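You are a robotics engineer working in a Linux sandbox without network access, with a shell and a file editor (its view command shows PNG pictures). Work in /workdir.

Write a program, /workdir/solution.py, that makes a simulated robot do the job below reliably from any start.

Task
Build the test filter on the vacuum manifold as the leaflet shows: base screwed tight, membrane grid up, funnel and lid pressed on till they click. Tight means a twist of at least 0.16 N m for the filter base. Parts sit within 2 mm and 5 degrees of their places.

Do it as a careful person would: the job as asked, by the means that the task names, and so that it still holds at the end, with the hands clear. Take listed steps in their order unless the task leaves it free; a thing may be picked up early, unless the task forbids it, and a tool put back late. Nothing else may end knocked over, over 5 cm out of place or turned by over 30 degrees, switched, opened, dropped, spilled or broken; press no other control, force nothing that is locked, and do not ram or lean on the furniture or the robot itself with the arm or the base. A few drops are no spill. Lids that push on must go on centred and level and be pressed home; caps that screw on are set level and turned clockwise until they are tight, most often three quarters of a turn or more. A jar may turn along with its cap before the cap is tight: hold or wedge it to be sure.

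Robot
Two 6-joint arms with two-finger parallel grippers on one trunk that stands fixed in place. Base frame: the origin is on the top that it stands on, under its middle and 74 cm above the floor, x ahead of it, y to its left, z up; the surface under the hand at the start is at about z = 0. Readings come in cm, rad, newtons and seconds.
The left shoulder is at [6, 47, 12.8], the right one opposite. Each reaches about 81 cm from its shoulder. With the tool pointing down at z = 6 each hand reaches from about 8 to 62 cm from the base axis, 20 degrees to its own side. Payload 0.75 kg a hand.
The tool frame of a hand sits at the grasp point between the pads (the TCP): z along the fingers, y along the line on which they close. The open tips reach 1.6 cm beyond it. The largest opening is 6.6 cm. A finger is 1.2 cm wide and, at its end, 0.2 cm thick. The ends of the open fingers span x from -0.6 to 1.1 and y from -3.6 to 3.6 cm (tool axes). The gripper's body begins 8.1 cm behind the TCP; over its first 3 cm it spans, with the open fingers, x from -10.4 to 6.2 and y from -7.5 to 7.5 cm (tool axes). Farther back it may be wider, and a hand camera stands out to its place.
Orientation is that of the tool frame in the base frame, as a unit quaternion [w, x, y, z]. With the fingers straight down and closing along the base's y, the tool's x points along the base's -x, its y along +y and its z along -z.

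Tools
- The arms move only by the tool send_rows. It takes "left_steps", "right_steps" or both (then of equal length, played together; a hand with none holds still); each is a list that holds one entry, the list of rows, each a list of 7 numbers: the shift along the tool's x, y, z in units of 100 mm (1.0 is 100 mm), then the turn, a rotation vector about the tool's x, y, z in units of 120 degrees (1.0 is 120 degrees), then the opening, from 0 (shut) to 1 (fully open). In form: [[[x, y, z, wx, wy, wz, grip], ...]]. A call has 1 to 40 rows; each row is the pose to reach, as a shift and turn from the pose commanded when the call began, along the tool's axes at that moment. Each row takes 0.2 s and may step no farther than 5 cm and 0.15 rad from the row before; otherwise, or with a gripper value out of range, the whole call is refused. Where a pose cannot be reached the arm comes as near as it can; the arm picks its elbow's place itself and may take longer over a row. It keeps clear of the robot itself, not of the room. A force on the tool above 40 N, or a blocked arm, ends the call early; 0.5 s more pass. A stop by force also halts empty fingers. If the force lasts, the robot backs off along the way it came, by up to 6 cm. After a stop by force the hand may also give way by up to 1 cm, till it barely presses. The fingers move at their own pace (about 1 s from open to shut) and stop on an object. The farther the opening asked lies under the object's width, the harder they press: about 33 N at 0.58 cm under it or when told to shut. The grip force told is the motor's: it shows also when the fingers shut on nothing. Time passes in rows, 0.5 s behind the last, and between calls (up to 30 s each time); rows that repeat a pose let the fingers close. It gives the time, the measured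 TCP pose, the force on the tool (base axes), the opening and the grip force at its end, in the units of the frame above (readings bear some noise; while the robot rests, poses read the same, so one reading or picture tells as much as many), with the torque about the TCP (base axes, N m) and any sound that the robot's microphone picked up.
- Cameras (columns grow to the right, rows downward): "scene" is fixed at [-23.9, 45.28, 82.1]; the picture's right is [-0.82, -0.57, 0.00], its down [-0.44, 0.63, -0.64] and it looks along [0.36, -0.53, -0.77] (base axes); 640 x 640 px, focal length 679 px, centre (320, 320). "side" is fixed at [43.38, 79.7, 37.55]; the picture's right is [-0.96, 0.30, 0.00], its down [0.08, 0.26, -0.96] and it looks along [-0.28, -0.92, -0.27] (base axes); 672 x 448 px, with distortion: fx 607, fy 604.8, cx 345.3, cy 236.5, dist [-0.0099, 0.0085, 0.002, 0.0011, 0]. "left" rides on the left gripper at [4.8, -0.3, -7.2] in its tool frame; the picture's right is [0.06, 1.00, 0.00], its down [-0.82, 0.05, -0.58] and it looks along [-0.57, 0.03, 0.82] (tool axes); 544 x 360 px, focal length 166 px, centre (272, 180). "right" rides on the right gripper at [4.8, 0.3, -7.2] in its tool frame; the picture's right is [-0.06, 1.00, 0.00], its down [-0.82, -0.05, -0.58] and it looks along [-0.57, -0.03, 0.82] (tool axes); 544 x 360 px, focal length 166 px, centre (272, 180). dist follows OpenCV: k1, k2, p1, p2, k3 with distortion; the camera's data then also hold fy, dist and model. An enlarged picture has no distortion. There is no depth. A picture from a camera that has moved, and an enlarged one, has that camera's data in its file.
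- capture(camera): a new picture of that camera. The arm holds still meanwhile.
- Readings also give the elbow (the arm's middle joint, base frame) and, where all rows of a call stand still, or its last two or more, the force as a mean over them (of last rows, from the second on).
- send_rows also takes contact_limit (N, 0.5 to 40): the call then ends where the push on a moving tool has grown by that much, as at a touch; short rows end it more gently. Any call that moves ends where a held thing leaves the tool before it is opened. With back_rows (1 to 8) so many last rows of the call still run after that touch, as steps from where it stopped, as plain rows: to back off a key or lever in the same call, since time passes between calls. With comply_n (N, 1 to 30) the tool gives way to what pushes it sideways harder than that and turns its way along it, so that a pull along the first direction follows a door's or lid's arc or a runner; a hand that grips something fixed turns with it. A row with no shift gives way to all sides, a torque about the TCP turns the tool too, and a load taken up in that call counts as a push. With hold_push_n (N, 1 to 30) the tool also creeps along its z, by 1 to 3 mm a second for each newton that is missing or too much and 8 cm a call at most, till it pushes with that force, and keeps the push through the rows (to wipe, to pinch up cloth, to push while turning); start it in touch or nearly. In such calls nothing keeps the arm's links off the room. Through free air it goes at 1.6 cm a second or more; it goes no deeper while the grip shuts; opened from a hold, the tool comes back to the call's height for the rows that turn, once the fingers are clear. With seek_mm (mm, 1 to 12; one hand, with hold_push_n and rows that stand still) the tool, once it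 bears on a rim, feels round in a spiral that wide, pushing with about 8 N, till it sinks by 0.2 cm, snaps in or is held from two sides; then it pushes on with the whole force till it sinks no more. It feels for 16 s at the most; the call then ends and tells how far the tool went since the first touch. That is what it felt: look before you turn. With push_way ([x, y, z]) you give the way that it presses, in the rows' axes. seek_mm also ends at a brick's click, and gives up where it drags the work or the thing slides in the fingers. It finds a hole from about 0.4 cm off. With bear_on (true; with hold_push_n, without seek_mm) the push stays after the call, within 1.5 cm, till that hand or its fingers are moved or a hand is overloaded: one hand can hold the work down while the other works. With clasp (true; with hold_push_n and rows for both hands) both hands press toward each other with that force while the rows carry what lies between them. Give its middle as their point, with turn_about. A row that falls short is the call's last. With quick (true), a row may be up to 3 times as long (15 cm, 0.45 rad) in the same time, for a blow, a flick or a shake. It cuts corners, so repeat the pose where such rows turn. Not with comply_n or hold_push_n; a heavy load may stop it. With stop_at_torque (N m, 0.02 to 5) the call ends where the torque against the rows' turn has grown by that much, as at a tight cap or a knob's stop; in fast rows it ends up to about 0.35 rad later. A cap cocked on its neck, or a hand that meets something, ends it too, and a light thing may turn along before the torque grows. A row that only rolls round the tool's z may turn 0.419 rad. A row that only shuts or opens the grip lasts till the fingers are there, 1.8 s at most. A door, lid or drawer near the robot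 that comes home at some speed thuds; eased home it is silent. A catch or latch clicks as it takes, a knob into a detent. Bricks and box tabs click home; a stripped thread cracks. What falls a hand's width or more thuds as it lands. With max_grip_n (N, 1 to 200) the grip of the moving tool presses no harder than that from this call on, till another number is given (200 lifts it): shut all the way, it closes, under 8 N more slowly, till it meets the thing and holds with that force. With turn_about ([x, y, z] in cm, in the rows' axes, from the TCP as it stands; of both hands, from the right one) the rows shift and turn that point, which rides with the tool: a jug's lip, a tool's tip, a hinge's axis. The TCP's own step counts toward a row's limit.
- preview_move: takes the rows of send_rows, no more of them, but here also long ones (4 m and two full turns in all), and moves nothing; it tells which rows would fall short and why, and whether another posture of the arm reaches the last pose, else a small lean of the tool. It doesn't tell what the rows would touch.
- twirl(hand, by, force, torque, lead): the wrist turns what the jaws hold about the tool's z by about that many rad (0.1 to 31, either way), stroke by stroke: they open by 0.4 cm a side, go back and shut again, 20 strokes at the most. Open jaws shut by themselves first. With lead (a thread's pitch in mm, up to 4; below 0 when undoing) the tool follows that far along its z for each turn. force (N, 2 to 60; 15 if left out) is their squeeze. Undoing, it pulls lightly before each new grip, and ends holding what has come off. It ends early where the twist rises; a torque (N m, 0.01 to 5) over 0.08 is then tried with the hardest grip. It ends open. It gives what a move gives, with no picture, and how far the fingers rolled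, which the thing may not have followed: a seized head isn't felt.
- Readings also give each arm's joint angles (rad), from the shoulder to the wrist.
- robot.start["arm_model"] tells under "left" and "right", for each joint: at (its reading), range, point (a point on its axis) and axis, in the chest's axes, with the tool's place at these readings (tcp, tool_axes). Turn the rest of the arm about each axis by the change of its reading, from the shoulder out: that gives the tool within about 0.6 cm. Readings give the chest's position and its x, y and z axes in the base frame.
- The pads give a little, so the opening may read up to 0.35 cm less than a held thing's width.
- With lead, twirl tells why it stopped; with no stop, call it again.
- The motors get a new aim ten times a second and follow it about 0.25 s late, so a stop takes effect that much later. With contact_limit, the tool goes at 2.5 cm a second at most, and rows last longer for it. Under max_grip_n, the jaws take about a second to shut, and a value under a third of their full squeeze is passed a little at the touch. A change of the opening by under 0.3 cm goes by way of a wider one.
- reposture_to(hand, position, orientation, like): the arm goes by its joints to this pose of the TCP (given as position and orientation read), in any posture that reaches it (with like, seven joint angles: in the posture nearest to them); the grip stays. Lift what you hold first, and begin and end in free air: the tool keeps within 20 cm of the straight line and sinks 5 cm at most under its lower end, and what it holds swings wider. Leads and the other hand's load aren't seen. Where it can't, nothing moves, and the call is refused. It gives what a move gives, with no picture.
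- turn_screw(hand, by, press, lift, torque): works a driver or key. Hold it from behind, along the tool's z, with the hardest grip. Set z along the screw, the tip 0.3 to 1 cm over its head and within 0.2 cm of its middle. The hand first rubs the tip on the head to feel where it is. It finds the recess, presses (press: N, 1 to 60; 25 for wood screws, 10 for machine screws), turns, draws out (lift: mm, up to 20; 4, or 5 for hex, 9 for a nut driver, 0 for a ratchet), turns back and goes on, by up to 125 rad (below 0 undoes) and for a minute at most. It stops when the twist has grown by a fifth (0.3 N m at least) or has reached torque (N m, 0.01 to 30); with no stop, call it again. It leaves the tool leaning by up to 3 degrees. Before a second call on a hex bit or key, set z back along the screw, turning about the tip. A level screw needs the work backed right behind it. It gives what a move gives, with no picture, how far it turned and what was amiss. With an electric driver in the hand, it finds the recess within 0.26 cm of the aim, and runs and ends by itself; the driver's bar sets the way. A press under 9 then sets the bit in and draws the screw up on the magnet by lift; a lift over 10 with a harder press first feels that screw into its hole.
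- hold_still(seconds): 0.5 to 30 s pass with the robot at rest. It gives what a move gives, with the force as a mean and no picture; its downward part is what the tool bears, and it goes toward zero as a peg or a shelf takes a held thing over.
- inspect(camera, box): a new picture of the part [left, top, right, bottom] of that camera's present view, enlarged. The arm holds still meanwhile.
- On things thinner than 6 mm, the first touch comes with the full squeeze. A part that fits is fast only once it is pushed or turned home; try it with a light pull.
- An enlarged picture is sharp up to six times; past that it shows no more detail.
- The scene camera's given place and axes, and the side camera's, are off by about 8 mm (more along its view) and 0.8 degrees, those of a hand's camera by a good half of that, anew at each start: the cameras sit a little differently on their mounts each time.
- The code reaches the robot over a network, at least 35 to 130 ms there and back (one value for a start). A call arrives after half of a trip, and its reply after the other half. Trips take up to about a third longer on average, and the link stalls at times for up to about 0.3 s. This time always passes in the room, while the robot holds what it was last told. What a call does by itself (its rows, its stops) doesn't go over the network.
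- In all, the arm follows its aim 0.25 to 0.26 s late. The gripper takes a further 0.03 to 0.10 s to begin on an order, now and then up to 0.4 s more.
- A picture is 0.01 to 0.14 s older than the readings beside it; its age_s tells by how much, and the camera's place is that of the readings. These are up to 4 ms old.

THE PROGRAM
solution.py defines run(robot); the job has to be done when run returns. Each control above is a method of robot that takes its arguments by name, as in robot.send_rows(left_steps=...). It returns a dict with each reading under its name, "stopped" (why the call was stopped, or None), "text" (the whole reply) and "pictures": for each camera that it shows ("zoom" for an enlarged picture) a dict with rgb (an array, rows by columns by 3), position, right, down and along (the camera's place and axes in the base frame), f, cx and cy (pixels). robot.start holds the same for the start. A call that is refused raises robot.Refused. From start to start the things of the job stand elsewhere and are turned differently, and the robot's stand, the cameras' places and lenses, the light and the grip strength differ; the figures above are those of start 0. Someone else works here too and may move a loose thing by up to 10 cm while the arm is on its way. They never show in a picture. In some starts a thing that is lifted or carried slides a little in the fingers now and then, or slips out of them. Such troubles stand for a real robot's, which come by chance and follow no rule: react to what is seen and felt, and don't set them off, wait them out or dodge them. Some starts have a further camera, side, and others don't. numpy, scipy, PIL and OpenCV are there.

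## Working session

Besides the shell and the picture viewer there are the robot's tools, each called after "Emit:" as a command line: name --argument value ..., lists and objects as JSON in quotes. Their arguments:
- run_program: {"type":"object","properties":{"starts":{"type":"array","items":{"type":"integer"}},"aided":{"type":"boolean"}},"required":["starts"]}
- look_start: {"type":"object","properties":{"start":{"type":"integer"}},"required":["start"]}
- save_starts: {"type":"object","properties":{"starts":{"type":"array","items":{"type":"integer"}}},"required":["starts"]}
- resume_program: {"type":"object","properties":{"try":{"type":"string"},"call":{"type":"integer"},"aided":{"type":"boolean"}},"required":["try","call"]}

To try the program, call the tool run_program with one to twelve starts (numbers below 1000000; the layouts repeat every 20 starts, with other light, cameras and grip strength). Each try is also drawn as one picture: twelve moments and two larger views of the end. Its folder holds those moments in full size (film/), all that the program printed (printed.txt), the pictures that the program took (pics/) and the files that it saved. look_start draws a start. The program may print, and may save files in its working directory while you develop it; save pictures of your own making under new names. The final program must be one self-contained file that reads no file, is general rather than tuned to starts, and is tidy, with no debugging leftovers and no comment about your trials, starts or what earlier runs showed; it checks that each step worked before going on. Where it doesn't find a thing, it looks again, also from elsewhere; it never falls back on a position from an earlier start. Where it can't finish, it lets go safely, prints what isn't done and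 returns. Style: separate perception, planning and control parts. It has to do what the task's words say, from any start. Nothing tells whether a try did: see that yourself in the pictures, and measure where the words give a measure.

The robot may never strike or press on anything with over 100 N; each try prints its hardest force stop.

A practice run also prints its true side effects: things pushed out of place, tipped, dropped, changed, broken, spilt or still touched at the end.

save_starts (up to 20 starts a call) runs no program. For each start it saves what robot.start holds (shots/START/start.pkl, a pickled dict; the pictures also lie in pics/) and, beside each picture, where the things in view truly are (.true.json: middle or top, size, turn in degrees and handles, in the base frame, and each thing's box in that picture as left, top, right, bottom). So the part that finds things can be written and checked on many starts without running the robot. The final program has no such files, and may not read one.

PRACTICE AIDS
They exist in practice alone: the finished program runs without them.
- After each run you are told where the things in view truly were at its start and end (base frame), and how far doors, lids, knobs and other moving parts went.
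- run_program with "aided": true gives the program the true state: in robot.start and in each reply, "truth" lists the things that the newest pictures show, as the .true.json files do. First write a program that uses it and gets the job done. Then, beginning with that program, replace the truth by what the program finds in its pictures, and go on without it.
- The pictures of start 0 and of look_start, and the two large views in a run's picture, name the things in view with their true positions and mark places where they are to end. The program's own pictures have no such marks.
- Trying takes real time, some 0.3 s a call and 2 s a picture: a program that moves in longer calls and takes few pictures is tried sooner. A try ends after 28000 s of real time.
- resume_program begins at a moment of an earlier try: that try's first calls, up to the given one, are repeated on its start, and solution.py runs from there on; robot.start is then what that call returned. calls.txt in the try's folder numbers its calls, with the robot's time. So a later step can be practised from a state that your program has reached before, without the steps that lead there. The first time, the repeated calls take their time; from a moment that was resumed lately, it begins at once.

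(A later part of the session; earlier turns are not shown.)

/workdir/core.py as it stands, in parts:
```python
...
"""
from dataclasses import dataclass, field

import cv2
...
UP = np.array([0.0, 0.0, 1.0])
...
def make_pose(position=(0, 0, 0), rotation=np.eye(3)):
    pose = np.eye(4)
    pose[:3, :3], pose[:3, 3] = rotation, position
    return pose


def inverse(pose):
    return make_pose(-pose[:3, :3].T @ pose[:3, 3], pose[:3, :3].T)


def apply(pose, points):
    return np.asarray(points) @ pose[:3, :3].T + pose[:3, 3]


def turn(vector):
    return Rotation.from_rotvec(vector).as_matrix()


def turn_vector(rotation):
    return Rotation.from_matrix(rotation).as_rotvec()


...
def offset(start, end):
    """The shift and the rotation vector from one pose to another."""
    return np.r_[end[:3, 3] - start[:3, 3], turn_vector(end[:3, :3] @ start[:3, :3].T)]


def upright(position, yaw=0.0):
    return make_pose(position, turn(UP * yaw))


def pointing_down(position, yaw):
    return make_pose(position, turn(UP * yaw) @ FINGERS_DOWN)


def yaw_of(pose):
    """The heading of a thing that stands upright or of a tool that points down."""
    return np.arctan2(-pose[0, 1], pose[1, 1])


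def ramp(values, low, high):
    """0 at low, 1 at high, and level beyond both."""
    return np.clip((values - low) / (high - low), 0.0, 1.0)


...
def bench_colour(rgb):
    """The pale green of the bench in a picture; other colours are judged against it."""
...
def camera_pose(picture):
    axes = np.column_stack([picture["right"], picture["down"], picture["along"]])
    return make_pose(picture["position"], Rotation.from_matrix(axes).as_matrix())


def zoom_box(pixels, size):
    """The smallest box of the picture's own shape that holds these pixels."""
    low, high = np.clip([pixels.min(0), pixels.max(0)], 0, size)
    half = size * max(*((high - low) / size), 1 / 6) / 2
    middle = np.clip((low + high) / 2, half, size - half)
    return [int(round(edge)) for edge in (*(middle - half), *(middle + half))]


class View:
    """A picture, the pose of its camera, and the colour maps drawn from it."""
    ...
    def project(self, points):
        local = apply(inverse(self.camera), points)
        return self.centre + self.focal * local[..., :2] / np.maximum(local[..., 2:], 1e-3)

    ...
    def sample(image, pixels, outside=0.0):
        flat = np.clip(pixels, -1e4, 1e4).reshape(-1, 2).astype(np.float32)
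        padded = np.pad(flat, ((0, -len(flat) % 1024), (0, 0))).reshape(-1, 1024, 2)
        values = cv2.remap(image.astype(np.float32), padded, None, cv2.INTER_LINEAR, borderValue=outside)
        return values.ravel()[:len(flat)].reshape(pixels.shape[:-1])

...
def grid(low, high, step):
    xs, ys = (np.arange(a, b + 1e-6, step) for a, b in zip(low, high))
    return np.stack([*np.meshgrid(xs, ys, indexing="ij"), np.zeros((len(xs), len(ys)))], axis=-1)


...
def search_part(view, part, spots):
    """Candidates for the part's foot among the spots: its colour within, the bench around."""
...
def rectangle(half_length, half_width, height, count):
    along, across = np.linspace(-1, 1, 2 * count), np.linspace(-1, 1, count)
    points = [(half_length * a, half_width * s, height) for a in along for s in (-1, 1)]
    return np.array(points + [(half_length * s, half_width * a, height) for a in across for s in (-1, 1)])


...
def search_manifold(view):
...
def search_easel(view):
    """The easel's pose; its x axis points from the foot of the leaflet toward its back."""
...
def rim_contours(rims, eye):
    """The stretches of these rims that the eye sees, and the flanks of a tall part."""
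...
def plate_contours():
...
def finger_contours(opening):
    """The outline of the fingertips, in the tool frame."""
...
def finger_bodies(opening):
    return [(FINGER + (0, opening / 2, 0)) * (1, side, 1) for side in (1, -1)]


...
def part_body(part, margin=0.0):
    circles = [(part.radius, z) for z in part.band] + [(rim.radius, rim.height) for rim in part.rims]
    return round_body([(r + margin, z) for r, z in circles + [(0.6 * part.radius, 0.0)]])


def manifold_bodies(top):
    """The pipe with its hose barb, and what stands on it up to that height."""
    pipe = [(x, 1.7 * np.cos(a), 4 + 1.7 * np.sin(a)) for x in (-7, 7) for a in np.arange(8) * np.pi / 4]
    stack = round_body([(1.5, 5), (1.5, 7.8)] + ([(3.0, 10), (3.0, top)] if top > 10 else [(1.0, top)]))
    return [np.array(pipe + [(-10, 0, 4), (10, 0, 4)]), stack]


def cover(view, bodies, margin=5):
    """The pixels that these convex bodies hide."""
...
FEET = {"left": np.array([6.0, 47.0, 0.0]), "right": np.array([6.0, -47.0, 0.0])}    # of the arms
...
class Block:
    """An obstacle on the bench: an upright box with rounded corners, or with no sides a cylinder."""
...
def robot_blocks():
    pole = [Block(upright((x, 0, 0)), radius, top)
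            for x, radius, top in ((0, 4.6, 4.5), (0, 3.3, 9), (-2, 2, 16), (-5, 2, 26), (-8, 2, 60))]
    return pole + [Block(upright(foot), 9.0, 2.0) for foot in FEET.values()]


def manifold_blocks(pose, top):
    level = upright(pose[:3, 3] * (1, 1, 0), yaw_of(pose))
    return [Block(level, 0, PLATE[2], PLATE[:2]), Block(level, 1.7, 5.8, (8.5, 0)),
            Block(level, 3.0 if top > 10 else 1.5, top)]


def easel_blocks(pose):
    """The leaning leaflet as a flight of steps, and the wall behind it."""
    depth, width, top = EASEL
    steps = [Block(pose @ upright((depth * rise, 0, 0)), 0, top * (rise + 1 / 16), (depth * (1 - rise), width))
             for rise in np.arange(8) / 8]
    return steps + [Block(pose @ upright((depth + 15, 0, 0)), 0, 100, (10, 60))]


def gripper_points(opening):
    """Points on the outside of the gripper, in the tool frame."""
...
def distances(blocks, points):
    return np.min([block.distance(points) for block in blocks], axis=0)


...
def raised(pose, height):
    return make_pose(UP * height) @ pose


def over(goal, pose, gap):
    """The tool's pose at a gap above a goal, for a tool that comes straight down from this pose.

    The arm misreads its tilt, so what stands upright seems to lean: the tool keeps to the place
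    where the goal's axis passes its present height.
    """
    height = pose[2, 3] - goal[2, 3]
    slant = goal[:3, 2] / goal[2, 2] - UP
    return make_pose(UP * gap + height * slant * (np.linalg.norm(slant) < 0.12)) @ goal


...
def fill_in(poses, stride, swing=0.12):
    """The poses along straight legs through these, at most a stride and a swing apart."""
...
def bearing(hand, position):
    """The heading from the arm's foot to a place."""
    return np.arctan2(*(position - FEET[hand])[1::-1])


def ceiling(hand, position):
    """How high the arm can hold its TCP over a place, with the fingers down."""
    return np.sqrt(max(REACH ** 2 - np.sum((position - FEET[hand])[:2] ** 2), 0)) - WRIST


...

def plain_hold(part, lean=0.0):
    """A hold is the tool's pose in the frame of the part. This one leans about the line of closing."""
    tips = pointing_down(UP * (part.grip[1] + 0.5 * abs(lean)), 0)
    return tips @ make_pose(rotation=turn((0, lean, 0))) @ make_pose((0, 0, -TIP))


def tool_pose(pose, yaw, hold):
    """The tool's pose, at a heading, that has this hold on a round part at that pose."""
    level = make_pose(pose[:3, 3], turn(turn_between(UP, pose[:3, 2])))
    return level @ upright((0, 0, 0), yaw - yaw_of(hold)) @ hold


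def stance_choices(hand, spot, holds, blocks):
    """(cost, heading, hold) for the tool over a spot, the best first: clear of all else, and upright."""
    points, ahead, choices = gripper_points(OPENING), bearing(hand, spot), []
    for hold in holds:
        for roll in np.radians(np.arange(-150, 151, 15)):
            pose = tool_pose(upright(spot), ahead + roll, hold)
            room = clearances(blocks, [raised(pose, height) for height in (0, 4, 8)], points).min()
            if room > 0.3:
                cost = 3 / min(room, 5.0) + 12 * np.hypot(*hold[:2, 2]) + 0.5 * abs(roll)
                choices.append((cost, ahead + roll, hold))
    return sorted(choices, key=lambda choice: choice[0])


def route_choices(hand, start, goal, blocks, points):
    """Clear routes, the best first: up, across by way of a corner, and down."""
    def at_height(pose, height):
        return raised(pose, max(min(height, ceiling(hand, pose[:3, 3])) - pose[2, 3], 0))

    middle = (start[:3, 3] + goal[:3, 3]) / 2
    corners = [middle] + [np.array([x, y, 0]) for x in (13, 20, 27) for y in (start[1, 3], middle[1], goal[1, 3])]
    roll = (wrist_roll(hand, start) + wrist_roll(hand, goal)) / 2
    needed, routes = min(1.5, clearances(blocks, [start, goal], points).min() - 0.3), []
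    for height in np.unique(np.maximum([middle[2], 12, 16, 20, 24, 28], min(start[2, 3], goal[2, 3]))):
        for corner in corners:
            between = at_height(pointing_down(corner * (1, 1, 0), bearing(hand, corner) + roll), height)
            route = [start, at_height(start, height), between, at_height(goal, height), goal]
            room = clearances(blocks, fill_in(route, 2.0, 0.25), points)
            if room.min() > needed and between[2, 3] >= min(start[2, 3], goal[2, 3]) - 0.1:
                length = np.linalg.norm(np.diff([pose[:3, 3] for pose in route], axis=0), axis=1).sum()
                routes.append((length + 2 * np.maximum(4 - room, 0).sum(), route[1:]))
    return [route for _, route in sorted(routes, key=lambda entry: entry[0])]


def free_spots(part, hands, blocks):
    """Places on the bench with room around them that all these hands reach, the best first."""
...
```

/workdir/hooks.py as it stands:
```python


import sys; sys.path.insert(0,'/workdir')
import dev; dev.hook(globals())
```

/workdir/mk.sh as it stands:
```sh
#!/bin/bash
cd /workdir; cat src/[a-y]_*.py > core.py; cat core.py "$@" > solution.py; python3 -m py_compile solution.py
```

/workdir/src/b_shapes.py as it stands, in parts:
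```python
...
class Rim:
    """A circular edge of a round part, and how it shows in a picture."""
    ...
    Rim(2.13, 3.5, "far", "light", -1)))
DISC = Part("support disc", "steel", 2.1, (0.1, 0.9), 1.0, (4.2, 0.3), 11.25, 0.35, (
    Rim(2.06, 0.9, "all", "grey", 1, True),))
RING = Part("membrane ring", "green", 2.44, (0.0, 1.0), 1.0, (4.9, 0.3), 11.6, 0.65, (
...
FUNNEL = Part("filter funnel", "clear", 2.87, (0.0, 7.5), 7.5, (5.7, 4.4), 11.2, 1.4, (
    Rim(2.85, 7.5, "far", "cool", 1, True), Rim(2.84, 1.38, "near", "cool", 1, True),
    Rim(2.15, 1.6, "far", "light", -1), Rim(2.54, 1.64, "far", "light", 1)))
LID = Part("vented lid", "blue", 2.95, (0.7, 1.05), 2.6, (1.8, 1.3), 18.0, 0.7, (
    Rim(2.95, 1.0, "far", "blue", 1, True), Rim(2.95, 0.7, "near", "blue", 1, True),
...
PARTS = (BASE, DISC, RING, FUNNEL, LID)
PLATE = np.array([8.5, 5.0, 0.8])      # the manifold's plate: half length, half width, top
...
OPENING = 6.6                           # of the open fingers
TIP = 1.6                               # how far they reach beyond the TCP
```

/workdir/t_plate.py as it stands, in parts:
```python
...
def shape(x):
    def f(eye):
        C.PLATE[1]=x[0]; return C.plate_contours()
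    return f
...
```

```bash
cd /workdir; python3 - <<'E'
p='src/a_base.py'; s=open(p).read()
s=s.replace("from dataclasses import dataclass, field\n","import re\nfrom dataclasses import dataclass\n")
s=s.replace('''def ramp(''','''def aside(pose, other):
    """How far apart two poses are, seen from above."""
    return np.hypot(*(pose[:2, 3] - other[:2, 3]))


def lean(pose):
    """The angle between a pose's z axis and the vertical."""
    return np.arccos(min(abs(pose[2, 2]), 1.0))


def ramp(''')
open(p,'w').write(s)
p='src/b_shapes.py'; s=open(p).read()
s=s.replace('''Rim(2.84, 1.38, "near", "cool", 1, True),
    Rim(2.15, 1.6, "far", "light", -1), Rim(2.54, 1.64, "far", "light", 1)))''','''Rim(2.83, 1.45, "near", "cool", 1, True),
    Rim(2.13, 1.65, "far", "light", -1), Rim(2.52, 1.95, "far", "light", 1)))''')
s=s.replace("Rim(2.06, 0.9,","Rim(2.1, 0.9,").replace("(4.2, 0.3), 11.25, 0.35","(4.2, 0.3), 11.22, 0.4").replace("(1.8, 1.3), 18.0, 0.7","(1.8, 1.55), 18.05, 0.7")
open(p,'w').write(s)
p='src/e_plan.py'; s=open(p).read()
s=s.replace("def plain_hold(part, lean=0.0):","def plain_hold(part, slant=0.0):").replace("0.5 * abs(lean)","0.5 * abs(slant)").replace("turn((0, lean, 0))","turn((0, slant, 0))").replace("12 * np.hypot(*hold[:2, 2])","12 * lean(hold)")
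s=s.replace("def route_choices(hand, start, goal, blocks, points):","def route_choices(hand, start, goal, blocks, points, lowest):")
s=s.replace("np.unique(np.maximum([middle[2], 12, 16, 20, 24, 28], min(start[2, 3], goal[2, 3])))","np.unique(np.maximum([middle[2], 12, 16, 20, 24, 28], max(min(start[2, 3], goal[2, 3]), lowest)))")
s=s.replace("    slant = goal[:3, 2] / goal[2, 2] - UP\n    return make_pose(UP * gap + height * slant * (np.linalg.norm(slant) < 0.12)) @ goal","    return make_pose(UP * gap + height * (goal[:3, 2] / goal[2, 2] - UP) * (lean(goal) < 0.12)) @ goal")
s+='''class Bench:
    """What is known of the things on the bench."""

    def __init__(self):
        self.manifold = None                # its pose, as the building arm reads it
        self.top = 9.0                      # of what stands on it
        self.easel = []
        self.loose = list(PARTS)            # the parts that lie on the bench
        self.spots = {}                     # where they were last seen
        self.misses = []                    # (part, spot) where a close look has found nothing

    def fixtures(self):
        return robot_blocks() + ([] if self.manifold is None else manifold_blocks(self.manifold, self.top))

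    def blocks(self, without=None):
        parts = [Block(upright(spot), part.radius, part.height)
                 for part, spot in self.spots.items() if part is not without]
        return self.fixtures() + self.easel + parts

    def seat(self, part):
        return self.manifold @ make_pose(UP * part.seat)

    def note_parts(self, view, around=None):
        """Notes where a view shows loose parts, on the whole bench or closely around a spot; gives those."""
        spots = grid((-8, -48), (44, 48), 0.4) if around is None else grid(around[:2] - 14, around[:2] + 14, 0.25)
        seen = {}
        for part in (part for part in (BASE, LID, RING, FUNNEL, DISC) if part in self.loose):
            taken = list(seen.values()) + [spot for missed, spot in self.misses if missed is part]
            for score, spot in search_part(view, part, spots):
                moved = np.linalg.norm(spot - self.spots.get(part, spot)) > 4
                free = distances(self.fixtures(), spot) > 0.5 and distances(self.easel, spot) > -1
                if score > (0.45 if moved else 0.2) and free and all(np.linalg.norm(spot - t) > 3 for t in taken):
                    seen[part] = spot
                    if moved or around is not None or part not in self.spots:
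                        self.spots[part] = spot
                    break
        return seen

    def strike_out(self, part):
        self.misses.append((part, self.spots.pop(part)))


'''
open(p,'w').write(s)
E
cat > src/f_arm.py <<'E'
# ======================================================================================
# Control: one arm and its camera
# ======================================================================================


class Trouble(Exception):
    """A step has not worked."""


class Link:
    """Passes calls on to the robot, and counts the snap fits that are heard to be fast."""

    def __init__(self, robot):
        self.robot, self.start, self.snaps = robot, robot.start, 0

    def call(self, name, **arguments):
        try:
            reply = getattr(self.robot, name)(**arguments)
        except self.robot.Refused as refusal:
            raise Trouble(f"the robot has refused a call ({refusal})") from refusal
        for sound in re.findall("snap|click|pop", " ".join(re.findall("heard:.*", reply["text"]))):
            self.snaps = max(self.snaps + (-1 if sound == "pop" else 1), 0)
        return reply


class Arm:
    def __init__(self, link, hand):
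        self.link, self.hand, self.opening = link, hand, 1.0
        self.note(link.start)
        picture = link.start["pictures"][hand]
        self.mount = inverse(self.pose) @ camera_pose(picture)
        self.camera = self.mount            # in the frame of the fingers, once that is measured
        self.bench = bench_colour(picture["rgb"])
        self.wide = View(picture, self.bench, np.eye(4))
        self.home = pointing_down(FEET[hand] * (0, 0.9, 0) + (21, 0, 30), 0)

    def note(self, reply):
        w, *xyz = reply[f"{self.hand}_orientation"]
        self.pose = make_pose(reply[f"{self.hand}_position"], Rotation.from_quat([*xyz, w]).as_matrix())
        self.width = reply[f"{self.hand}_width"]
        return reply

    # ---- moving -----------------------------------------------------------------------

    def steps(self, path, origin):
        rows, last = [], np.zeros(3)
        for leg in (inverse(origin) @ pose for pose in path):
            vector = turn_vector(leg[:3, :3])
            if np.linalg.norm(vector - last) > np.pi:       # more than half a turn from the origin
                vector *= 1 - 2 * np.pi / np.linalg.norm(vector)
            rows.append([*leg[:3, 3] / 10, *vector / (2 * np.pi / 3), self.opening])
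            last = vector
        return {f"{self.hand}_steps": [np.array(rows).tolist()]}

    def send(self, path, origin, **options):
        return self.note(self.link.call("send_rows", **self.steps(path, origin), **options))

    def preview(self, route):
        """What the robot has against a route; nothing if it is in reach."""
        path = fill_in([self.pose] + route, 8.0, 0.5)
        text = self.link.call("preview_move", **self.steps(path, self.pose))["text"]
        return text if "fall short" in text else ""

    def follow(self, route, stride=3.0, **options):
        """Moves along straight legs through these poses."""
        path = [self.pose] + fill_in([self.pose] + route, stride)
        for first in range(0, len(path) - 1, 40):
            reply = self.send(path[first + 1:first + 41], path[first], **options)
            if reply["stopped"]:
                raise Trouble(reply["stopped"])

    def settle(self, goal, across, along, stride=0.5, slack=2.6):
        """Creeps to a pose, against the joints' friction, till the readings agree with it.

        It rises or sinks in short strides, and only while it is in line with the goal. It gives
        up where it trails the way down by more than the slack.
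        """
        start, asked = self.pose[2, 3], 0.0
        for _ in range(14 + int(abs(goal[2, 3] - start) / stride)):
            error = offset(self.pose, goal)
            if aside(self.pose, goal) < across and abs(error[2]) < along and np.linalg.norm(error[3:]) < 0.02:
                return
            step = error * (0.8, 0.8, 0.8, 0.4, 0.4, 0.7)
            step[2] = np.clip(step[2], -stride, stride) * (aside(self.pose, goal) < across + 0.12)
            asked += step[2]
            if self.pose[2, 3] - start - asked > slack:
                return
            self.follow([make_pose(self.pose[:3, 3] + step[:3], turn(step[3:]) @ self.pose[:3, :3])], 1.0)

    def guide(self, aim, gaps, across):
        """Comes down to each of these heights over a goal that aim() measures anew; gives the goal."""
        goal = aim()
        for gap in gaps:
            for _ in range(3):
                self.settle(over(goal, self.pose, gap), across + 0.03 * gap, 0.12 + 0.1 * gap)
                goal = aim()
                if aside(self.pose, over(goal, self.pose, gap)) < 2 * across + 0.03 * gap:
                    break
        return goal

    def grip(self, width):
        self.opening = float(np.clip(width / OPENING, 0, 1))
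        self.send([self.pose] * 3, self.pose)

    def push(self, force):
        """Bears straight down with that force."""
        self.send([self.pose] * 7, self.pose, hold_push_n=force, push_way=(-self.pose[2, :3]).tolist())

    def twirl(self, angle, torque):
        self.note(self.link.call("twirl", hand=self.hand, by=angle, force=15, torque=torque, lead=2.0 * np.sign(angle)))
        self.opening = 1.0

    def meets_twist(self, torque):
        """Turns what it holds slowly clockwise; tells whether that torque has come against it."""
        path = [self.pose @ make_pose(rotation=turn(UP * 0.015 * row)) for row in range(1, 41)]
        return "torque" in (self.send(path, self.pose, stop_at_torque=torque)["stopped"] or "")

    # ---- looking ----------------------------------------------------------------------

    def look(self, points=None):
        """A view in the base frame as this arm reads it, enlarged about the points if any are given."""
        if points is None:
            picture = self.link.call("capture", camera=self.hand)["pictures"][self.hand]
        else:
            box = zoom_box(self.wide.project(apply(inverse(self.pose @ self.camera), points)), self.wide.size)
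            picture = self.link.call("inspect", camera=self.hand, box=box)["pictures"]["zoom"]
        self.pose = camera_pose(picture) @ inverse(self.mount)
        return View(picture, self.bench, self.pose @ self.camera)

    def fingers(self):
        return [apply(self.pose, body) for body in finger_bodies(self.width)]

    def calibrate(self):
        """Measures where the camera sits from how it sees the open fingertips."""
        self.bench = bench_colour(self.look().rgb)
        view = self.look(apply(self.pose, [(x, y, z) for x in (-1, 2) for y in (-5, 5) for z in (-1, 2.5)]))
        fit = fit_shape(view, lambda eye: finger_contours(self.width), self.pose, 0.5, 0.008, 1.5)
        if fit.support > 0.6:
            self.camera = inverse(fit.pose) @ view.camera
        return fit.support > 0.6

    def measure_part(self, part, guess, shift, tilt, search):
        view = self.look(apply(guess, part_body(part, 0.5 + 0.7 * search)))
        hidden = cover(view, [] if part is FUNNEL else self.fingers())
        return fit_shape(view, lambda eye: rim_contours(part.rims, eye), guess, shift, tilt, search, hidden)

    def measure_manifold(self, guess, top, search, in_hand=()):
        view = self.look(apply(guess, rectangle(*PLATE[:2] + 1 + 0.6 * search, PLATE[2], 2)))
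        bodies = self.fingers() + [apply(guess, body) for body in manifold_bodies(top)] + list(in_hand)
        return fit_shape(view, lambda eye: plate_contours(), guess, (2, 2, 0.5), 0.1, search, cover(view, bodies))


E
cat > src/g_job.py <<'E'
# ======================================================================================
# Control: the job
# ======================================================================================

LOOKOUTS = (((22, 32), 45), ((24, 20), -140), ((20, 12), 100), ((26, 26), -40))    # place and roll (degrees)
TIGHT = 0.22                # N m
PUSHES = (7, 10, 13, 16, 20, 25, 30)
SNAPS = {FUNNEL: 1, LID: 2}
ATTEMPTS = 12


@dataclass
class Load:
    arm: Arm
    part: Part
    hold: np.ndarray

    @property
    def pose(self):
        return self.arm.pose @ inverse(self.hold)


class Job:
    def __init__(self, robot):
        self.link = Link(robot)
        self.arms = {hand: Arm(self.link, hand) for hand in FEET}
        self.builder = None                 # the arm nearer to the manifold
        self.bench = Bench()
        self.scene_shift = np.eye(4)        # corrects the scene camera's place
        self.load = None
        self.to_do = list(PARTS)

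    # ---- finding things ---------------------------------------------------------------

    def scene(self, picture=None):
        picture = picture or self.link.call("capture", camera="scene")["pictures"]["scene"]
        return View(picture, bench_colour(picture["rgb"]), self.scene_shift @ camera_pose(picture))

    def nearer_arm(self, pose):
        return self.arms["left" if pose[1, 3] > 0 else "right"]

    def prepare(self):
        """Parks the arms, measures their cameras, and finds the manifold, the easel and the parts."""
        for arm in self.arms.values():
            arm.follow([make_pose((-4, 0, 4)) @ arm.pose, arm.home])
            if not arm.calibrate():
                raise Trouble(f"the {arm.hand} camera does not show the fingertips")
        bench, view = self.bench, self.scene()
        manifold, easel = search_manifold(view), search_easel(view)
        bench.easel, guess = easel_blocks(easel), manifold
        for _ in range(3):
            self.builder = arm = self.nearer_arm(guess)
            self.clear_away(arm)
            self.travel(arm, pointing_down(guess[:3, 3] * (1, 1, 0) + (1, 0, 21), 0))
            close_view = arm.look()
            fit = arm.measure_manifold(search_manifold(close_view), bench.top, 2.0)
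            guess = fit.pose
            if fit.support > 0.7 and self.nearer_arm(guess) is arm:
                break
        else:
            raise Trouble("the manifold was not found")
        shift = (guess[:3, 3] - manifold[:3, 3]) * (1, 1, 0)
        self.scene_shift = make_pose(shift * (np.linalg.norm(shift) < 7))
        bench.manifold, bench.easel = guess, easel_blocks(self.scene_shift @ easel)
        view.camera = self.scene_shift @ view.camera
        bench.note_parts(view)
        bench.note_parts(self.scene(self.link.start["pictures"]["scene"]))
        bench.note_parts(close_view, guess[:3, 3])

    def locate(self, part):
        """Where a loose part lies; if that is not known, looks from above and then with each hand."""
        bench = self.bench
        bench.note_parts(self.scene())
        if part not in bench.spots:
            self.clear_away()
            bench.note_parts(self.scene())
        for (x, y), roll in LOOKOUTS:
            for hand, side in (("left", 1), ("right", -1)):
                if part not in bench.spots:
                    arm, place = self.arms[hand], np.array([x, side * y, 22.0])
                    self.clear_away(arm)
                    self.travel(arm, pointing_down(place, bearing(hand, place) - side * np.radians(roll)))
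                    bench.note_parts(arm.look())
        if part not in bench.spots:
            bench.misses = []
            raise Trouble("it was not found")
        return bench.spots[part]

    def measure_seat(self, part, search=0.6):
        in_hand = [apply(self.load.pose, part_body(part))] if self.load else []
        fit = self.builder.measure_manifold(self.bench.manifold, self.bench.top, search, in_hand)
        if fit.support < 0.6:
            raise Trouble("the manifold is not seen clearly")
        self.bench.manifold = fit.pose
        return self.bench.seat(part)

    def measure_hold(self):
        """Measures how the carried part lies in the fingers now."""
        load = self.load
        fit = load.arm.measure_part(load.part, load.pose, 0.3, 0.03, 0.6)
        if fit.support < 0.4 or load.arm.width < load.part.grip[0] - 0.8:
            raise Trouble("it is not in the fingers as it was")
        load.hold = inverse(fit.pose) @ load.arm.pose
        return load.hold

    def find_on_stack(self, part):
        """The part's pose, if it lies on or about its seat."""
        arm = self.builder
        lookout = tool_pose(self.bench.seat(part), 0, raised(plain_hold(part), part.height - part.grip[1] + 2))
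        if aside(arm.pose, lookout) > 1.5:
            self.clear_away(arm)
            self.travel(arm, lookout)
        elif abs(yaw_of(arm.pose)) > 0.1:
            arm.follow([lookout])
        fit = arm.measure_part(part, self.measure_seat(part, 1.2), 0.7, 0.1, 1.2)
        return fit.pose if fit.support > 0.45 else None

    # ---- moving about -----------------------------------------------------------------

    def find_route(self, arm, goal, onward=(), tries=8):
        points, lowest = gripper_points(arm.width), FUNNEL.height + TIP + 2
        if self.load and self.load.arm is arm:
            points = np.vstack([points, apply(inverse(self.load.hold), part_body(self.load.part)[::3])])
            if all(part in self.bench.spots for part in self.bench.loose):
                lowest = self.load.hold[2, 3] + 3
        for route in route_choices(arm.hand, arm.pose, goal, self.bench.blocks(), points, lowest)[:tries]:
            objection = arm.preview(route + list(onward))
            if not objection:
                return route
            if onward and "no clear posture" in objection:
                break
        return None

    def travel(self, arm, goal):
        route = self.find_route(arm, goal, tries=20)
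        if route is None:
            raise Trouble(f"the {arm.hand} arm has no clear route")
        arm.follow(route, 2.0 if self.load else 3.5)

    def clear_away(self, keep=None):
        for arm in self.arms.values():
            if arm is not keep and aside(arm.pose, arm.home) > 4:
                self.travel(arm, arm.home)

    def go_over(self, arm, part, spot, holds, height):
        """Brings the tool over a spot where it can come down with one of the holds; gives heading and hold."""
        self.clear_away(arm)
        for _, yaw, hold in stance_choices(arm.hand, spot, holds, self.bench.blocks(part)):
            down = tool_pose(upright(spot), yaw, hold)
            above = raised(down, min(height, ceiling(arm.hand, spot) + 1 - down[2, 3]))
            route = self.find_route(arm, above, [down, raised(down, -0.5)])
            if route:
                arm.follow(route, 2.0 if self.load else 3.5)
                return yaw, hold
        return None

    # ---- picking up and putting down --------------------------------------------------

    def grasp(self, arm, part, pose, yaw, hold):
        """Comes down round a part that is in view, and grips it."""
        def aim():
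            nonlocal pose
            fit = arm.measure_part(part, pose, 0.5, 0.03, 0.6)
            if fit.support < 0.45:
                raise Trouble("it is not seen clearly")
            pose = fit.pose
            return tool_pose(pose, yaw, hold)

        clear, goal = part.height - part.grip[1], tool_pose(pose, yaw, hold)
        if arm.pose[2, 3] - goal[2, 3] > clear + 3:
            arm.follow([over(goal, arm.pose, clear + 2)], 1.0, contact_limit=20)
        arm.guide(aim, [clear + 0.7] + [clear - 1.3] * (clear > 2) + [0.0], 0.08)
        arm.grip(0)
        if abs(arm.width - part.grip[0] + 0.15) > 0.4:
            raise Trouble("the fingers have missed it")
        self.load = Load(arm, part, inverse(pose) @ arm.pose)

    def pick_up(self, part):
        bench, spot = self.bench, self.locate(part)
        arm = self.builder
        if ceiling(arm.hand, spot) < part.height + 6:
            arm = max(self.arms.values(), key=lambda arm: ceiling(arm.hand, spot))
        arm.grip(part.grip[0] + 2.4)
        holds = [plain_hold(part, slant) for slant in np.radians([0, 10, -10, 20, -20])]
        stance = self.go_over(arm, part, spot, holds, part.height - part.grip[1] + 6)
        if stance is None or part not in bench.note_parts(arm.look(), spot):
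            bench.strike_out(part)
            raise Trouble("it is not to be had where it was seen")
        if np.linalg.norm(bench.spots[part] - spot) > 2.5:
            raise Trouble("it has been moved")
        fit = arm.measure_part(part, upright(bench.spots.pop(part)), (1.5, 1.5, 0.3), 0.05, 1.0)
        self.grasp(arm, part, fit.pose, *stance)
        bench.loose.remove(part)
        bench.misses = []
        arm.settle(raised(arm.pose, 2), 0.4, 0.6, 1.0)
        self.measure_hold()

    def release(self):
        """Opens the fingers and draws them straight up, clear of the part."""
        arm, part, self.load = self.load.arm, self.load.part, None
        arm.grip(part.grip[0] + 2.4)
        arm.settle(raised(arm.pose, part.height - part.grip[1] + 1.5), 0.2, 0.6)

    def put_down(self):
        """Stands the carried part on a free spot that the building arm reaches."""
        arm, part = self.load.arm, self.load.part
        for spot in free_spots(part, {arm.hand, self.builder.hand}, self.bench.blocks())[:6]:
            stance = self.go_over(arm, part, spot, [self.load.hold], 3)
            if stance:
                break
        else:
            raise Trouble("there is no room to put it down")
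        arm.settle(tool_pose(upright(spot + UP * 0.8), stance[0], self.measure_hold()), 0.3, 0.3, 1.0)
        arm.push(2)
        self.bench.loose.append(part)
        self.bench.spots[part] = spot
        self.release()

    # ---- building ---------------------------------------------------------------------

    def take(self, part):
        """Gets a good hold on the part with the building arm, wherever it is."""
        if not self.load and part not in self.bench.loose:
            pose = self.find_on_stack(part)
            if pose is None:
                self.bench.loose.append(part)
            else:
                return self.grasp(self.builder, part, pose, 0, plain_hold(part))
        for _ in range(4):
            if not self.load:
                self.pick_up(part)
            if self.load.arm is self.builder and lean(self.load.hold) < 0.07:
                return
            self.put_down()
        raise Trouble("the building arm gets no level hold on it")

    def misfit(self):
        """The carried part's pose, as seen from its seat."""
        self.measure_hold()
        return inverse(self.measure_seat(self.load.part)) @ self.load.pose

    @staticmethod
    def has_entered(part, misfit):
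        return np.hypot(*misfit[:2, 3]) < 0.3 and misfit[2, 3] < part.entry - 0.12

    def set_on(self):
        """Lowers the carried part, centred and level, till it has entered its seat and rests there."""
        arm, part = self.load.arm, self.load.part

        def aim():
            hold = self.measure_hold()
            return tool_pose(self.measure_seat(part) @ make_pose(UP * part.entry), 0, hold)

        if aside(self.load.pose, self.bench.seat(part)) > 1.5:
            self.clear_away(arm)
            self.travel(arm, tool_pose(self.bench.seat(part) @ make_pose(UP * (part.entry + 3)), 0, self.load.hold))
            self.measure_seat(part, 2.0)
        elif self.has_entered(part, self.misfit()):
            return
        else:
            arm.settle(raised(arm.pose, 1.2), 0.3, 0.4)
        goal = arm.guide(aim, (1.0, 0.25), 0.05)
        arm.settle(raised(goal, -part.entry / 2), 0.1, 0.12, 0.2, 0.9)
        self.misfit()
        arm.push(3)
        if not self.has_entered(part, self.misfit()):
            raise Trouble("it has not entered its seat")

    def screw_tight(self):
        """Screws the base down, then grips it anew and tries the twist that it bears."""
        arm = self.builder
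        for _ in range(4):
            arm.twirl(14.0, TIGHT + 0.03)
            self.release()
            self.take(BASE)
            if arm.meets_twist(TIGHT):
                return
        raise Trouble("it does not come tight")

    def press_home(self):
        """Presses harder and harder, till the snap fits up to the carried part have been heard."""
        part = self.load.part
        for force in PUSHES:
            if self.link.snaps >= SNAPS[part]:
                return
            self.builder.push(force)
        if self.misfit()[2, 3] > 0.15:
            raise Trouble("it does not click")
        self.link.snaps = SNAPS[part]

    def check_place(self, part):
        pose = self.find_on_stack(part)
        if pose is None:
            raise Trouble("it is not on its seat")
        misfit = inverse(self.bench.seat(part)) @ pose
        self.placed(misfit)
        if np.hypot(*misfit[:2, 3]) > 0.22 or abs(misfit[2, 3]) > 0.3 or lean(misfit) > 0.07:
            raise Trouble("it does not sit right")
        if self.link.snaps < SNAPS.get(part, 0):
            raise Trouble("a snap fit has come undone")

    def placed(self, misfit):
        pass

    def install(self, part):
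        self.take(part)
        self.set_on()
        if part is BASE:
            self.screw_tight()
        elif part in SNAPS:
            self.press_home()
        self.release()
        self.check_place(part)

    def recover(self, part):
        """After a step has failed: notes a lost part, and draws empty fingers back from the bench."""
        if self.load:
            arm = self.load.arm
            arm.grip(0)
            if arm.width > part.grip[0] - 0.8:
                return
            self.load = None
            if aside(arm.pose, self.bench.manifold) > 6:
                self.bench.loose.append(part)
        for arm in self.arms.values():
            if arm.opening < 0.5 or arm.pose[2, 3] < 12:
                arm.grip(OPENING)
                arm.settle(raised(arm.pose, 3), 0.3, 0.6)
                arm.follow([raised(arm.pose, 3)])
                self.bench.note_parts(arm.look(), arm.pose[:3, 3])

    def build(self):
        self.prepare()
        for part in PARTS:
            for _ in range(ATTEMPTS):
                try:
                    self.install(part)
                    break
                except Trouble as trouble:
                    print(f"{part.name}: {trouble}")
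                    self.recover(part)
            else:
                raise Trouble(f"the {part.name} could not be fitted")
            self.to_do.remove(part)
            self.bench.top = part.seat + part.height

    def finish(self):
        """Lets go of what is carried, and parks both arms."""
        if self.load:
            self.put_down()
        self.clear_away()


def run(robot):
    job = Job(robot)
    for stage in (job.build, job.finish):
        try:
            stage()
        except Trouble as trouble:
            print(f"Stopped: {trouble}.")
    print("Not done: " + ", ".join(part.name for part in job.to_do) + "." if job.to_do else "The filter is built.")
E
cat > dev.py <<'E'
"""dev-only hooks: logs every call and saves every fit with an overlay"""
import pickle, cv2, numpy as np, os, sys, time
np.set_printoptions(precision=2, suppress=True, linewidth=170)
OUT=open('log.txt','a'); N=[0]; CALL=[0]; TRUTH={}
def pr(*a): print(f'[{CALL[0]}]',*a,file=OUT,flush=True)
def tr(part):
    t=TRUTH.get(part.name.split()[-1]); return '' if t is None else f"T{t['centre'][:2]} z{t['foot_top_z'][0]} tilt{t['tilt']} yaw{t['yaw']}"
KEYS=('position','orientation','ft_force','mean force','ft_torque','width','grip_force','joint angles','elbow')
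class Spy:
    def __init__(s,r): s._r=r; s.start=r.start; s.Refused=r.Refused; s._t(r.start)
    def _t(s,r):
        for t in r.get('truth') or []: TRUTH[t['name'].split()[-1]]=t
    def __getattr__(s,n):
        def f(**k):
            r=getattr(s._r,n)(**k); CALL[0]+=1; s._t(r)
            ex=[l for l in r['text'].split('\n') if not l.startswith(('time','chest','left joints','right joints','every row','stops so far','stopped')) and not l.split(':')[0].endswith(KEYS)]
            o={a:b for a,b in k.items() if 'steps' not in a and a not in('contact_limit','push_way')}
            if n=='preview_move':
                if ex: pr('preview',ex[0][22:100])
            elif n in('inspect','capture'):
                if 'heard' in r['text']: pr(n,[l for l in ex if 'heard' in l])
            else:
                h='left' if 'left_steps' in k or k.get('hand')=='left' else 'right'
                if ex or r['stopped'] or o: pr('CALL',n if n!='send_rows' else '',o or '',('STOP '+r['stopped']) if r['stopped'] else '',[e[:120] for e in ex] or '',*[r.get(f'{h}_{x}','') for x in('position','ft_force','ft_torque','width')])
                else: pr('      .',h[0],len(k[h+'_steps'][0]),*[r.get(f'{h}_{x}','') for x in('position','ft_force','ft_torque','width')])
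            return r
        return f
def hook(G):
    fit=G['fit_shape']
    def fit_shape(view,shape,guess,shift,tilt,search=0.0,hidden=None,**k):
        F=fit(view,shape,guess,shift,tilt,search,hidden,**k); N[0]+=1; fr=sys._getframe(1); part=fr.f_locals.get('part')
        what=part.name.split()[-1] if part else fr.f_code.co_name.split('_')[-1]
        name=f'f{N[0]:03d}_{what}_{fr.f_back.f_code.co_name}'; img=cv2.resize(view.rgb[:,:,::-1],None,fx=2,fy=2,interpolation=cv2.INTER_CUBIC)
        cs=shape(G['apply'](G['inverse'](F.pose),view.camera[:3,3]))
        for c in cs:
            U=view.project(G['apply'](F.pose,c.points)); H=view.sample(hidden,U) if hidden is not None else 0*U[:,0]
            for u,h in zip(U,H):
                if np.all(abs(u)<1e4): cv2.circle(img,tuple(int(x) for x in np.round(((u+0.5)*2-0.5)*16)),24,(255,255,0) if h>.5 else (0,0,255),-1,cv2.LINE_AA,4)
        cv2.putText(img,f'{F.support:.2f} {F.count}',(5,60),0,1,(0,255,255),2); cv2.imwrite(name+'.jpg',img,[cv2.IMWRITE_JPEG_QUALITY,80])
        arm=fr.f_locals.get('self')
        pickle.dump(dict(pic=view.picture,bench=view.bench,camera=view.camera,guess=guess,pose=F.pose,hidden=None if hidden is None else np.packbits(hidden>.5),args=(shift,tilt,search),truth=dict(TRUTH),call=CALL[0],support=F.support,tool=getattr(arm,'pose',None),hand=getattr(arm,'hand',None),width=getattr(arm,'width',None)),open(name+'.pk','wb'))
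        pr('  ',name,f'sup {F.support:.2f} n {F.count}','pos',F.pose[:3,3],'d',F.pose[:3,3]-guess[:3,3],'tilt',np.degrees(G['turn_between'](G['UP'],F.pose[:3,2]))[:2].round(1),tr(part) if part else '')
        return F
    G['fit_shape']=fit_shape
    init=G['View'].__init__
    def vinit(s,picture,bench,camera=None): init(s,picture,bench,camera); s.picture=picture; s.bench=bench
    G['View'].__init__=vinit
    def wrap(cls,name,after=None,before=None):
        f=getattr(G.get(cls),name,None)
        if f is None: return
        def g(s,*a,**k):
            c=CALL[0]
            if before: before(s,*a,**k)
            try: r=f(s,*a,**k)
            except G['Trouble'] as t:
                if not getattr(t,'seen',0): t.seen=1; pr('!!!',name,t)
                raise
            if after: after(s,r,CALL[0]-c,*a,**k)
            return r
        setattr(G[cls],name,g)
    deg=lambda P:np.degrees(P[:2,2]).round(1)
    wrap('Arm','settle',lambda s,r,n,goal,*a,**k:pr('   settle',n,'err mm',(G['offset'](goal,s.pose)[:3]*10).round(1),'deg %.1f'%np.degrees(np.linalg.norm(G['offset'](goal,s.pose)[3:]))))
    cur=[None]
    def begin(s,p): cur[0]=p; pr('=====',p.name,tr(p))
    wrap('Job','install',before=begin)
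    wrap('Job','go_over',lambda s,r,n,arm,part,spot,*a:pr('over',arm.hand,spot,r and 'yaw %.0f lean %.0f'%(np.degrees(r[0]),np.degrees(G['lean'](r[1]))),n,'calls'))
    wrap('Job','measure_hold',lambda s,r,n,*a,**k:pr('   hold',G['inverse'](s.load.hold)[:3,3],deg(G['inverse'](s.load.hold)),s.load.arm.width))
    wrap('Job','misfit',lambda s,r,n,*a:pr('misfit',r[:3,3],deg(r),tr(s.load.part)))
    wrap('Job','placed',lambda s,r,n,m:pr('PLACED',m[:3,3],deg(m),'snaps',s.link.snaps,tr(cur[0])))
    wrap('Bench','note_parts',lambda s,r,n,*a:pr('seen',{p.name.split()[-1]:x[:2].round(1).tolist() for p,x in r.items()}))
    for n in('put_down','set_on','recover','grasp','release','prepare','finish'): wrap('Job',n,before=lambda s,*a,n=n,**k:pr(n))
    run=G['run']
    def run2(robot):
        t=time.time(); c=time.process_time()
        try: run(Spy(robot))
        finally: pr('END real %.0f cpu %.0f'%(time.time()-t,time.process_time()-c))
    G['run']=run2
E
cat > lg <<'E'
#!/bin/bash
# brief log: ./lg runs/NNN_startS [extra-regex]
grep -aE "=====|!!!|PLACED|heard|STOP|END|put_down|twirl|${2:-zzzz}" $1/log.txt | cut -c1-${W:-170}
E
./mk.sh hooks.py; python3 -m pyflakes core.py 2>&1 | head; df -h /workdir | tail -1; du -sh runs
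```

```text
python3.13: No module named pyflakes
/dev/vda        252G  2.8G   79G   4% /
1.3G	runs
```

Emit:
run_program --starts '[0,3,7,14,2,10]' --aided true

```text
start 0: the program ran to its end; ended at 1234 s after 1024 calls; force stops 0; side effects: none; picture: runs/017_start0/film.png
truly, at the start (base frame, cm): support disc middle [31.2, 22.0, 0.5], turned 89.0 degrees; membrane ring middle [16.1, -36.8, 0.5], turned -167.0 degrees; filter base middle [28.6, -19.3, 1.8], turned 140.0 degrees; filter funnel middle [28.5, 1.0, 3.8], turned 145.0 degrees; vented lid middle [10.1, 32.0, 1.3], turned 159.0 degrees; leaflet middle [51.2, -4.2, 13.3], turned -89.0 degrees
truly, at the end (base frame, cm): support disc middle [31.2, 22.0, 0.5], turned 89.0 degrees; membrane ring middle [16.1, -36.8, 0.5], turned -167.0 degrees; filter base middle [18.0, -5.0, 9.3], turned 88.0 degrees; filter funnel middle [28.5, 1.0, 3.8], turned 145.0 degrees; vented lid middle [10.1, 32.0, 1.3], turned 159.0 degrees
filter base: it does not sit right
filter base: it does not sit right
filter base: it does not sit right
filter base: it does not sit right
filter base: it does not sit right
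filter base: it does not sit right
filter base: it does not sit right
filter base: it does not sit right
filter base: it does not sit right
filter base: it does not sit right
filter base: it does not sit right
filter base: it does not sit right
Stopped: the filter base could not be fitted.
Not done: filter base, support disc, membrane ring, filter funnel, vented lid.

start 3: the program ran to its end; ended at 321 s after 551 calls; force stops 0; side effects: none; picture: runs/017_start3/film.png
truly, at the start (base frame, cm): support disc middle [30.8, 11.8, 0.5], turned 0.0 degrees; membrane ring middle [12.6, -25.7, 0.5], turned 63.0 degrees; filter base middle [29.6, -10.3, 1.8], turned -116.0 degrees; filter funnel middle [9.5, 32.3, 3.8], turned 40.0 degrees; vented lid middle [0.6, 20.4, 1.3], turned -17.0 degrees; leaflet middle [48.9, -1.4, 13.3], turned -89.0 degrees
truly, at the end (base frame, cm): support disc middle [30.8, 11.8, 0.5], turned 0.0 degrees; membrane ring middle [12.6, -25.7, 0.5], turned 63.0 degrees; filter base middle [18.0, 5.0, 9.7], turned -14.0 degrees; filter funnel middle [9.5, 32.3, 3.8], turned 40.0 degrees; vented lid middle [0.6, 20.4, 1.3], turned -17.0 degrees; leaflet middle [48.9, -1.4, 13.3], turned -89.0 degrees
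filter base: the fingers have missed it
filter base: the left arm has no clear route
filter base: the left arm has no clear route
filter base: the left arm has no clear route
filter base: the left arm has no clear route
filter base: the left arm has no clear route
filter base: the left arm has no clear route
filter base: the left arm has no clear route
filter base: the left arm has no clear route
filter base: the left arm has no clear route
filter base: the left arm has no clear route
filter base: the left arm has no clear route
Stopped: the filter base could not be fitted.
Stopped: the left arm has no clear route.
Not done: filter base, support disc, membrane ring, filter funnel, vented lid.

start 7: the program ran to its end; ended at 305 s after 539 calls; force stops 0; side effects: none; picture: runs/017_start7/film.png
truly, at the start (base frame, cm): support disc middle [15.5, -33.2, 0.5], turned 70.0 degrees; membrane ring middle [30.1, 22.3, 0.5], turned 76.0 degrees; filter base middle [20.6, 4.8, 1.8], turned 36.0 degrees; filter funnel middle [28.2, -21.6, 3.8], turned -65.0 degrees; vented lid middle [30.2, -8.8, 1.3], turned 12.0 degrees
truly, at the end (base frame, cm): support disc middle [15.5, -33.2, 0.5], turned 70.0 degrees; membrane ring middle [30.1, 22.3, 0.5], turned 76.0 degrees; filter base middle [12.0, 5.0, 9.6], turned -88.0 degrees; filter funnel middle [28.2, -21.6, 3.8], turned -65.0 degrees; vented lid middle [30.2, -8.8, 1.3], turned 12.0 degrees; leaflet middle [-17.4, -7.4, 13.3], turned 90.0 degrees
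filter base: the fingers have missed it
filter base: the left arm has no clear route
filter base: the left arm has no clear route
filter base: the left arm has no clear route
filter base: the left arm has no clear route
filter base: the left arm has no clear route
filter base: the left arm has no clear route
filter base: the left arm has no clear route
filter base: the left arm has no clear route
filter base: the left arm has no clear route
filter base: the left arm has no clear route
filter base: the left arm has no clear route
Stopped: the filter base could not be fitted.
Stopped: the left arm has no clear route.
Not done: filter base, support disc, membrane ring, filter funnel, vented lid.

start 14: the program ran to its end; ended at 1117 s after 1002 calls; force stops 0; side effects: none; picture: runs/017_start14/film.png
truly, at the start (base frame, cm): support disc middle [10.3, 6.3, 0.5], turned 103.0 degrees; membrane ring middle [18.9, -41.1, 0.5], turned -3.0 degrees; filter base middle [25.1, -23.9, 1.8], turned -106.0 degrees; filter funnel middle [11.9, 24.0, 3.8], turned -71.0 degrees; vented lid middle [22.7, 10.4, 1.3], turned -148.0 degrees; leaflet middle [46.3, -11.5, 13.3], turned -87.0 degrees
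truly, at the end (base frame, cm): support disc middle [10.3, 6.3, 0.5], turned 103.0 degrees; membrane ring middle [18.9, -41.1, 0.5], turned -3.0 degrees; filter base middle [18.0, -5.0, 9.3], turned -152.0 degrees; filter funnel middle [11.9, 24.0, 3.8], turned -71.0 degrees; vented lid middle [22.7, 10.4, 1.3], turned -148.0 degrees; leaflet middle [46.3, -11.5, 13.3], turned -87.0 degrees
filter base: it does not sit right
filter base: it does not sit right
filter base: it does not sit right
filter base: it does not sit right
filter base: it does not sit right
filter base: it does not sit right
filter base: it does not sit right
filter base: it does not sit right
filter base: it does not sit right
filter base: it does not sit right
filter base: it does not sit right
filter base: it does not sit right
Stopped: the filter base could not be fitted.
Not done: filter base, support disc, membrane ring, filter funnel, vented lid.

start 2: the program ran to its end; ended at 268 s after 498 calls; force stops 0; side effects: none; picture: runs/017_start2/film.png
truly, at the start (base frame, cm): support disc middle [20.0, 6.1, 0.5], turned 104.0 degrees; membrane ring middle [8.5, 22.5, 0.5], turned 56.0 degrees; filter base middle [17.5, 21.3, 1.8], turned 28.0 degrees; filter funnel middle [7.7, -12.4, 3.8], turned -51.0 degrees; vented lid middle [22.4, -9.0, 1.3], turned 22.0 degrees
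truly, at the end (base frame, cm): support disc middle [20.0, 6.1, 0.5], turned 104.0 degrees; membrane ring middle [8.5, 22.5, 0.5], turned 56.0 degrees; filter base middle [12.0, 5.0, 9.8], turned -173.0 degrees; filter funnel middle [7.7, -12.4, 3.8], turned -51.0 degrees; vented lid middle [22.4, -9.0, 1.3], turned 22.0 degrees; leaflet middle [-18.1, -3.2, 13.3], turned 90.0 degrees
filter base: the fingers have missed it
filter base: the left arm has no clear route
filter base: the left arm has no clear route
filter base: the left arm has no clear route
filter base: the left arm has no clear route
filter base: the left arm has no clear route
filter base: the left arm has no clear route
filter base: the left arm has no clear route
filter base: the left arm has no clear route
filter base: the left arm has no clear route
filter base: the left arm has no clear route
filter base: the left arm has no clear route
Stopped: the filter base could not be fitted.
Stopped: the left arm has no clear route.
Not done: filter base, support disc, membrane ring, filter funnel, vented lid.

start 10: the program ran to its end; ended at 1475 s after 1101 calls; force stops 0; side effects: none; picture: runs/017_start10/film.png
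truly, at the start (base frame, cm): support disc middle [33.7, 19.5, 0.5], turned -33.0 degrees; membrane ring middle [9.7, -0.1, 0.5], turned 153.0 degrees; filter base middle [3.1, -20.1, 1.8], turned 33.0 degrees; filter funnel middle [20.9, 19.4, 3.8], turned -125.0 degrees; vented lid middle [10.7, 18.4, 1.3], turned 45.0 degrees; leaflet middle [38.5, -11.5, 13.3], turned -104.0 degrees
truly, at the end (base frame, cm): support disc middle [33.7, 19.5, 0.5], turned -33.0 degrees; membrane ring middle [9.7, -0.1, 0.5], turned 153.0 degrees; filter base middle [18.0, -5.0, 9.3], turned -58.0 degrees; filter funnel middle [20.9, 19.4, 3.8], turned -125.0 degrees; vented lid middle [10.7, 18.4, 1.3], turned 45.0 degrees; leaflet middle [38.5, -11.5, 13.3], turned -104.0 degrees
filter base: it does not come tight
filter base: it does not sit right
filter base: it does not sit right
filter base: it does not sit right
filter base: it does not sit right
filter base: it does not sit right
filter base: it does not sit right
filter base: it does not sit right
filter base: it does not sit right
filter base: it does not sit right
filter base: it does not sit right
filter base: it does not sit right
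Stopped: the filter base could not be fitted.
Not done: filter base, support disc, membrane ring, filter funnel, vented lid.
```

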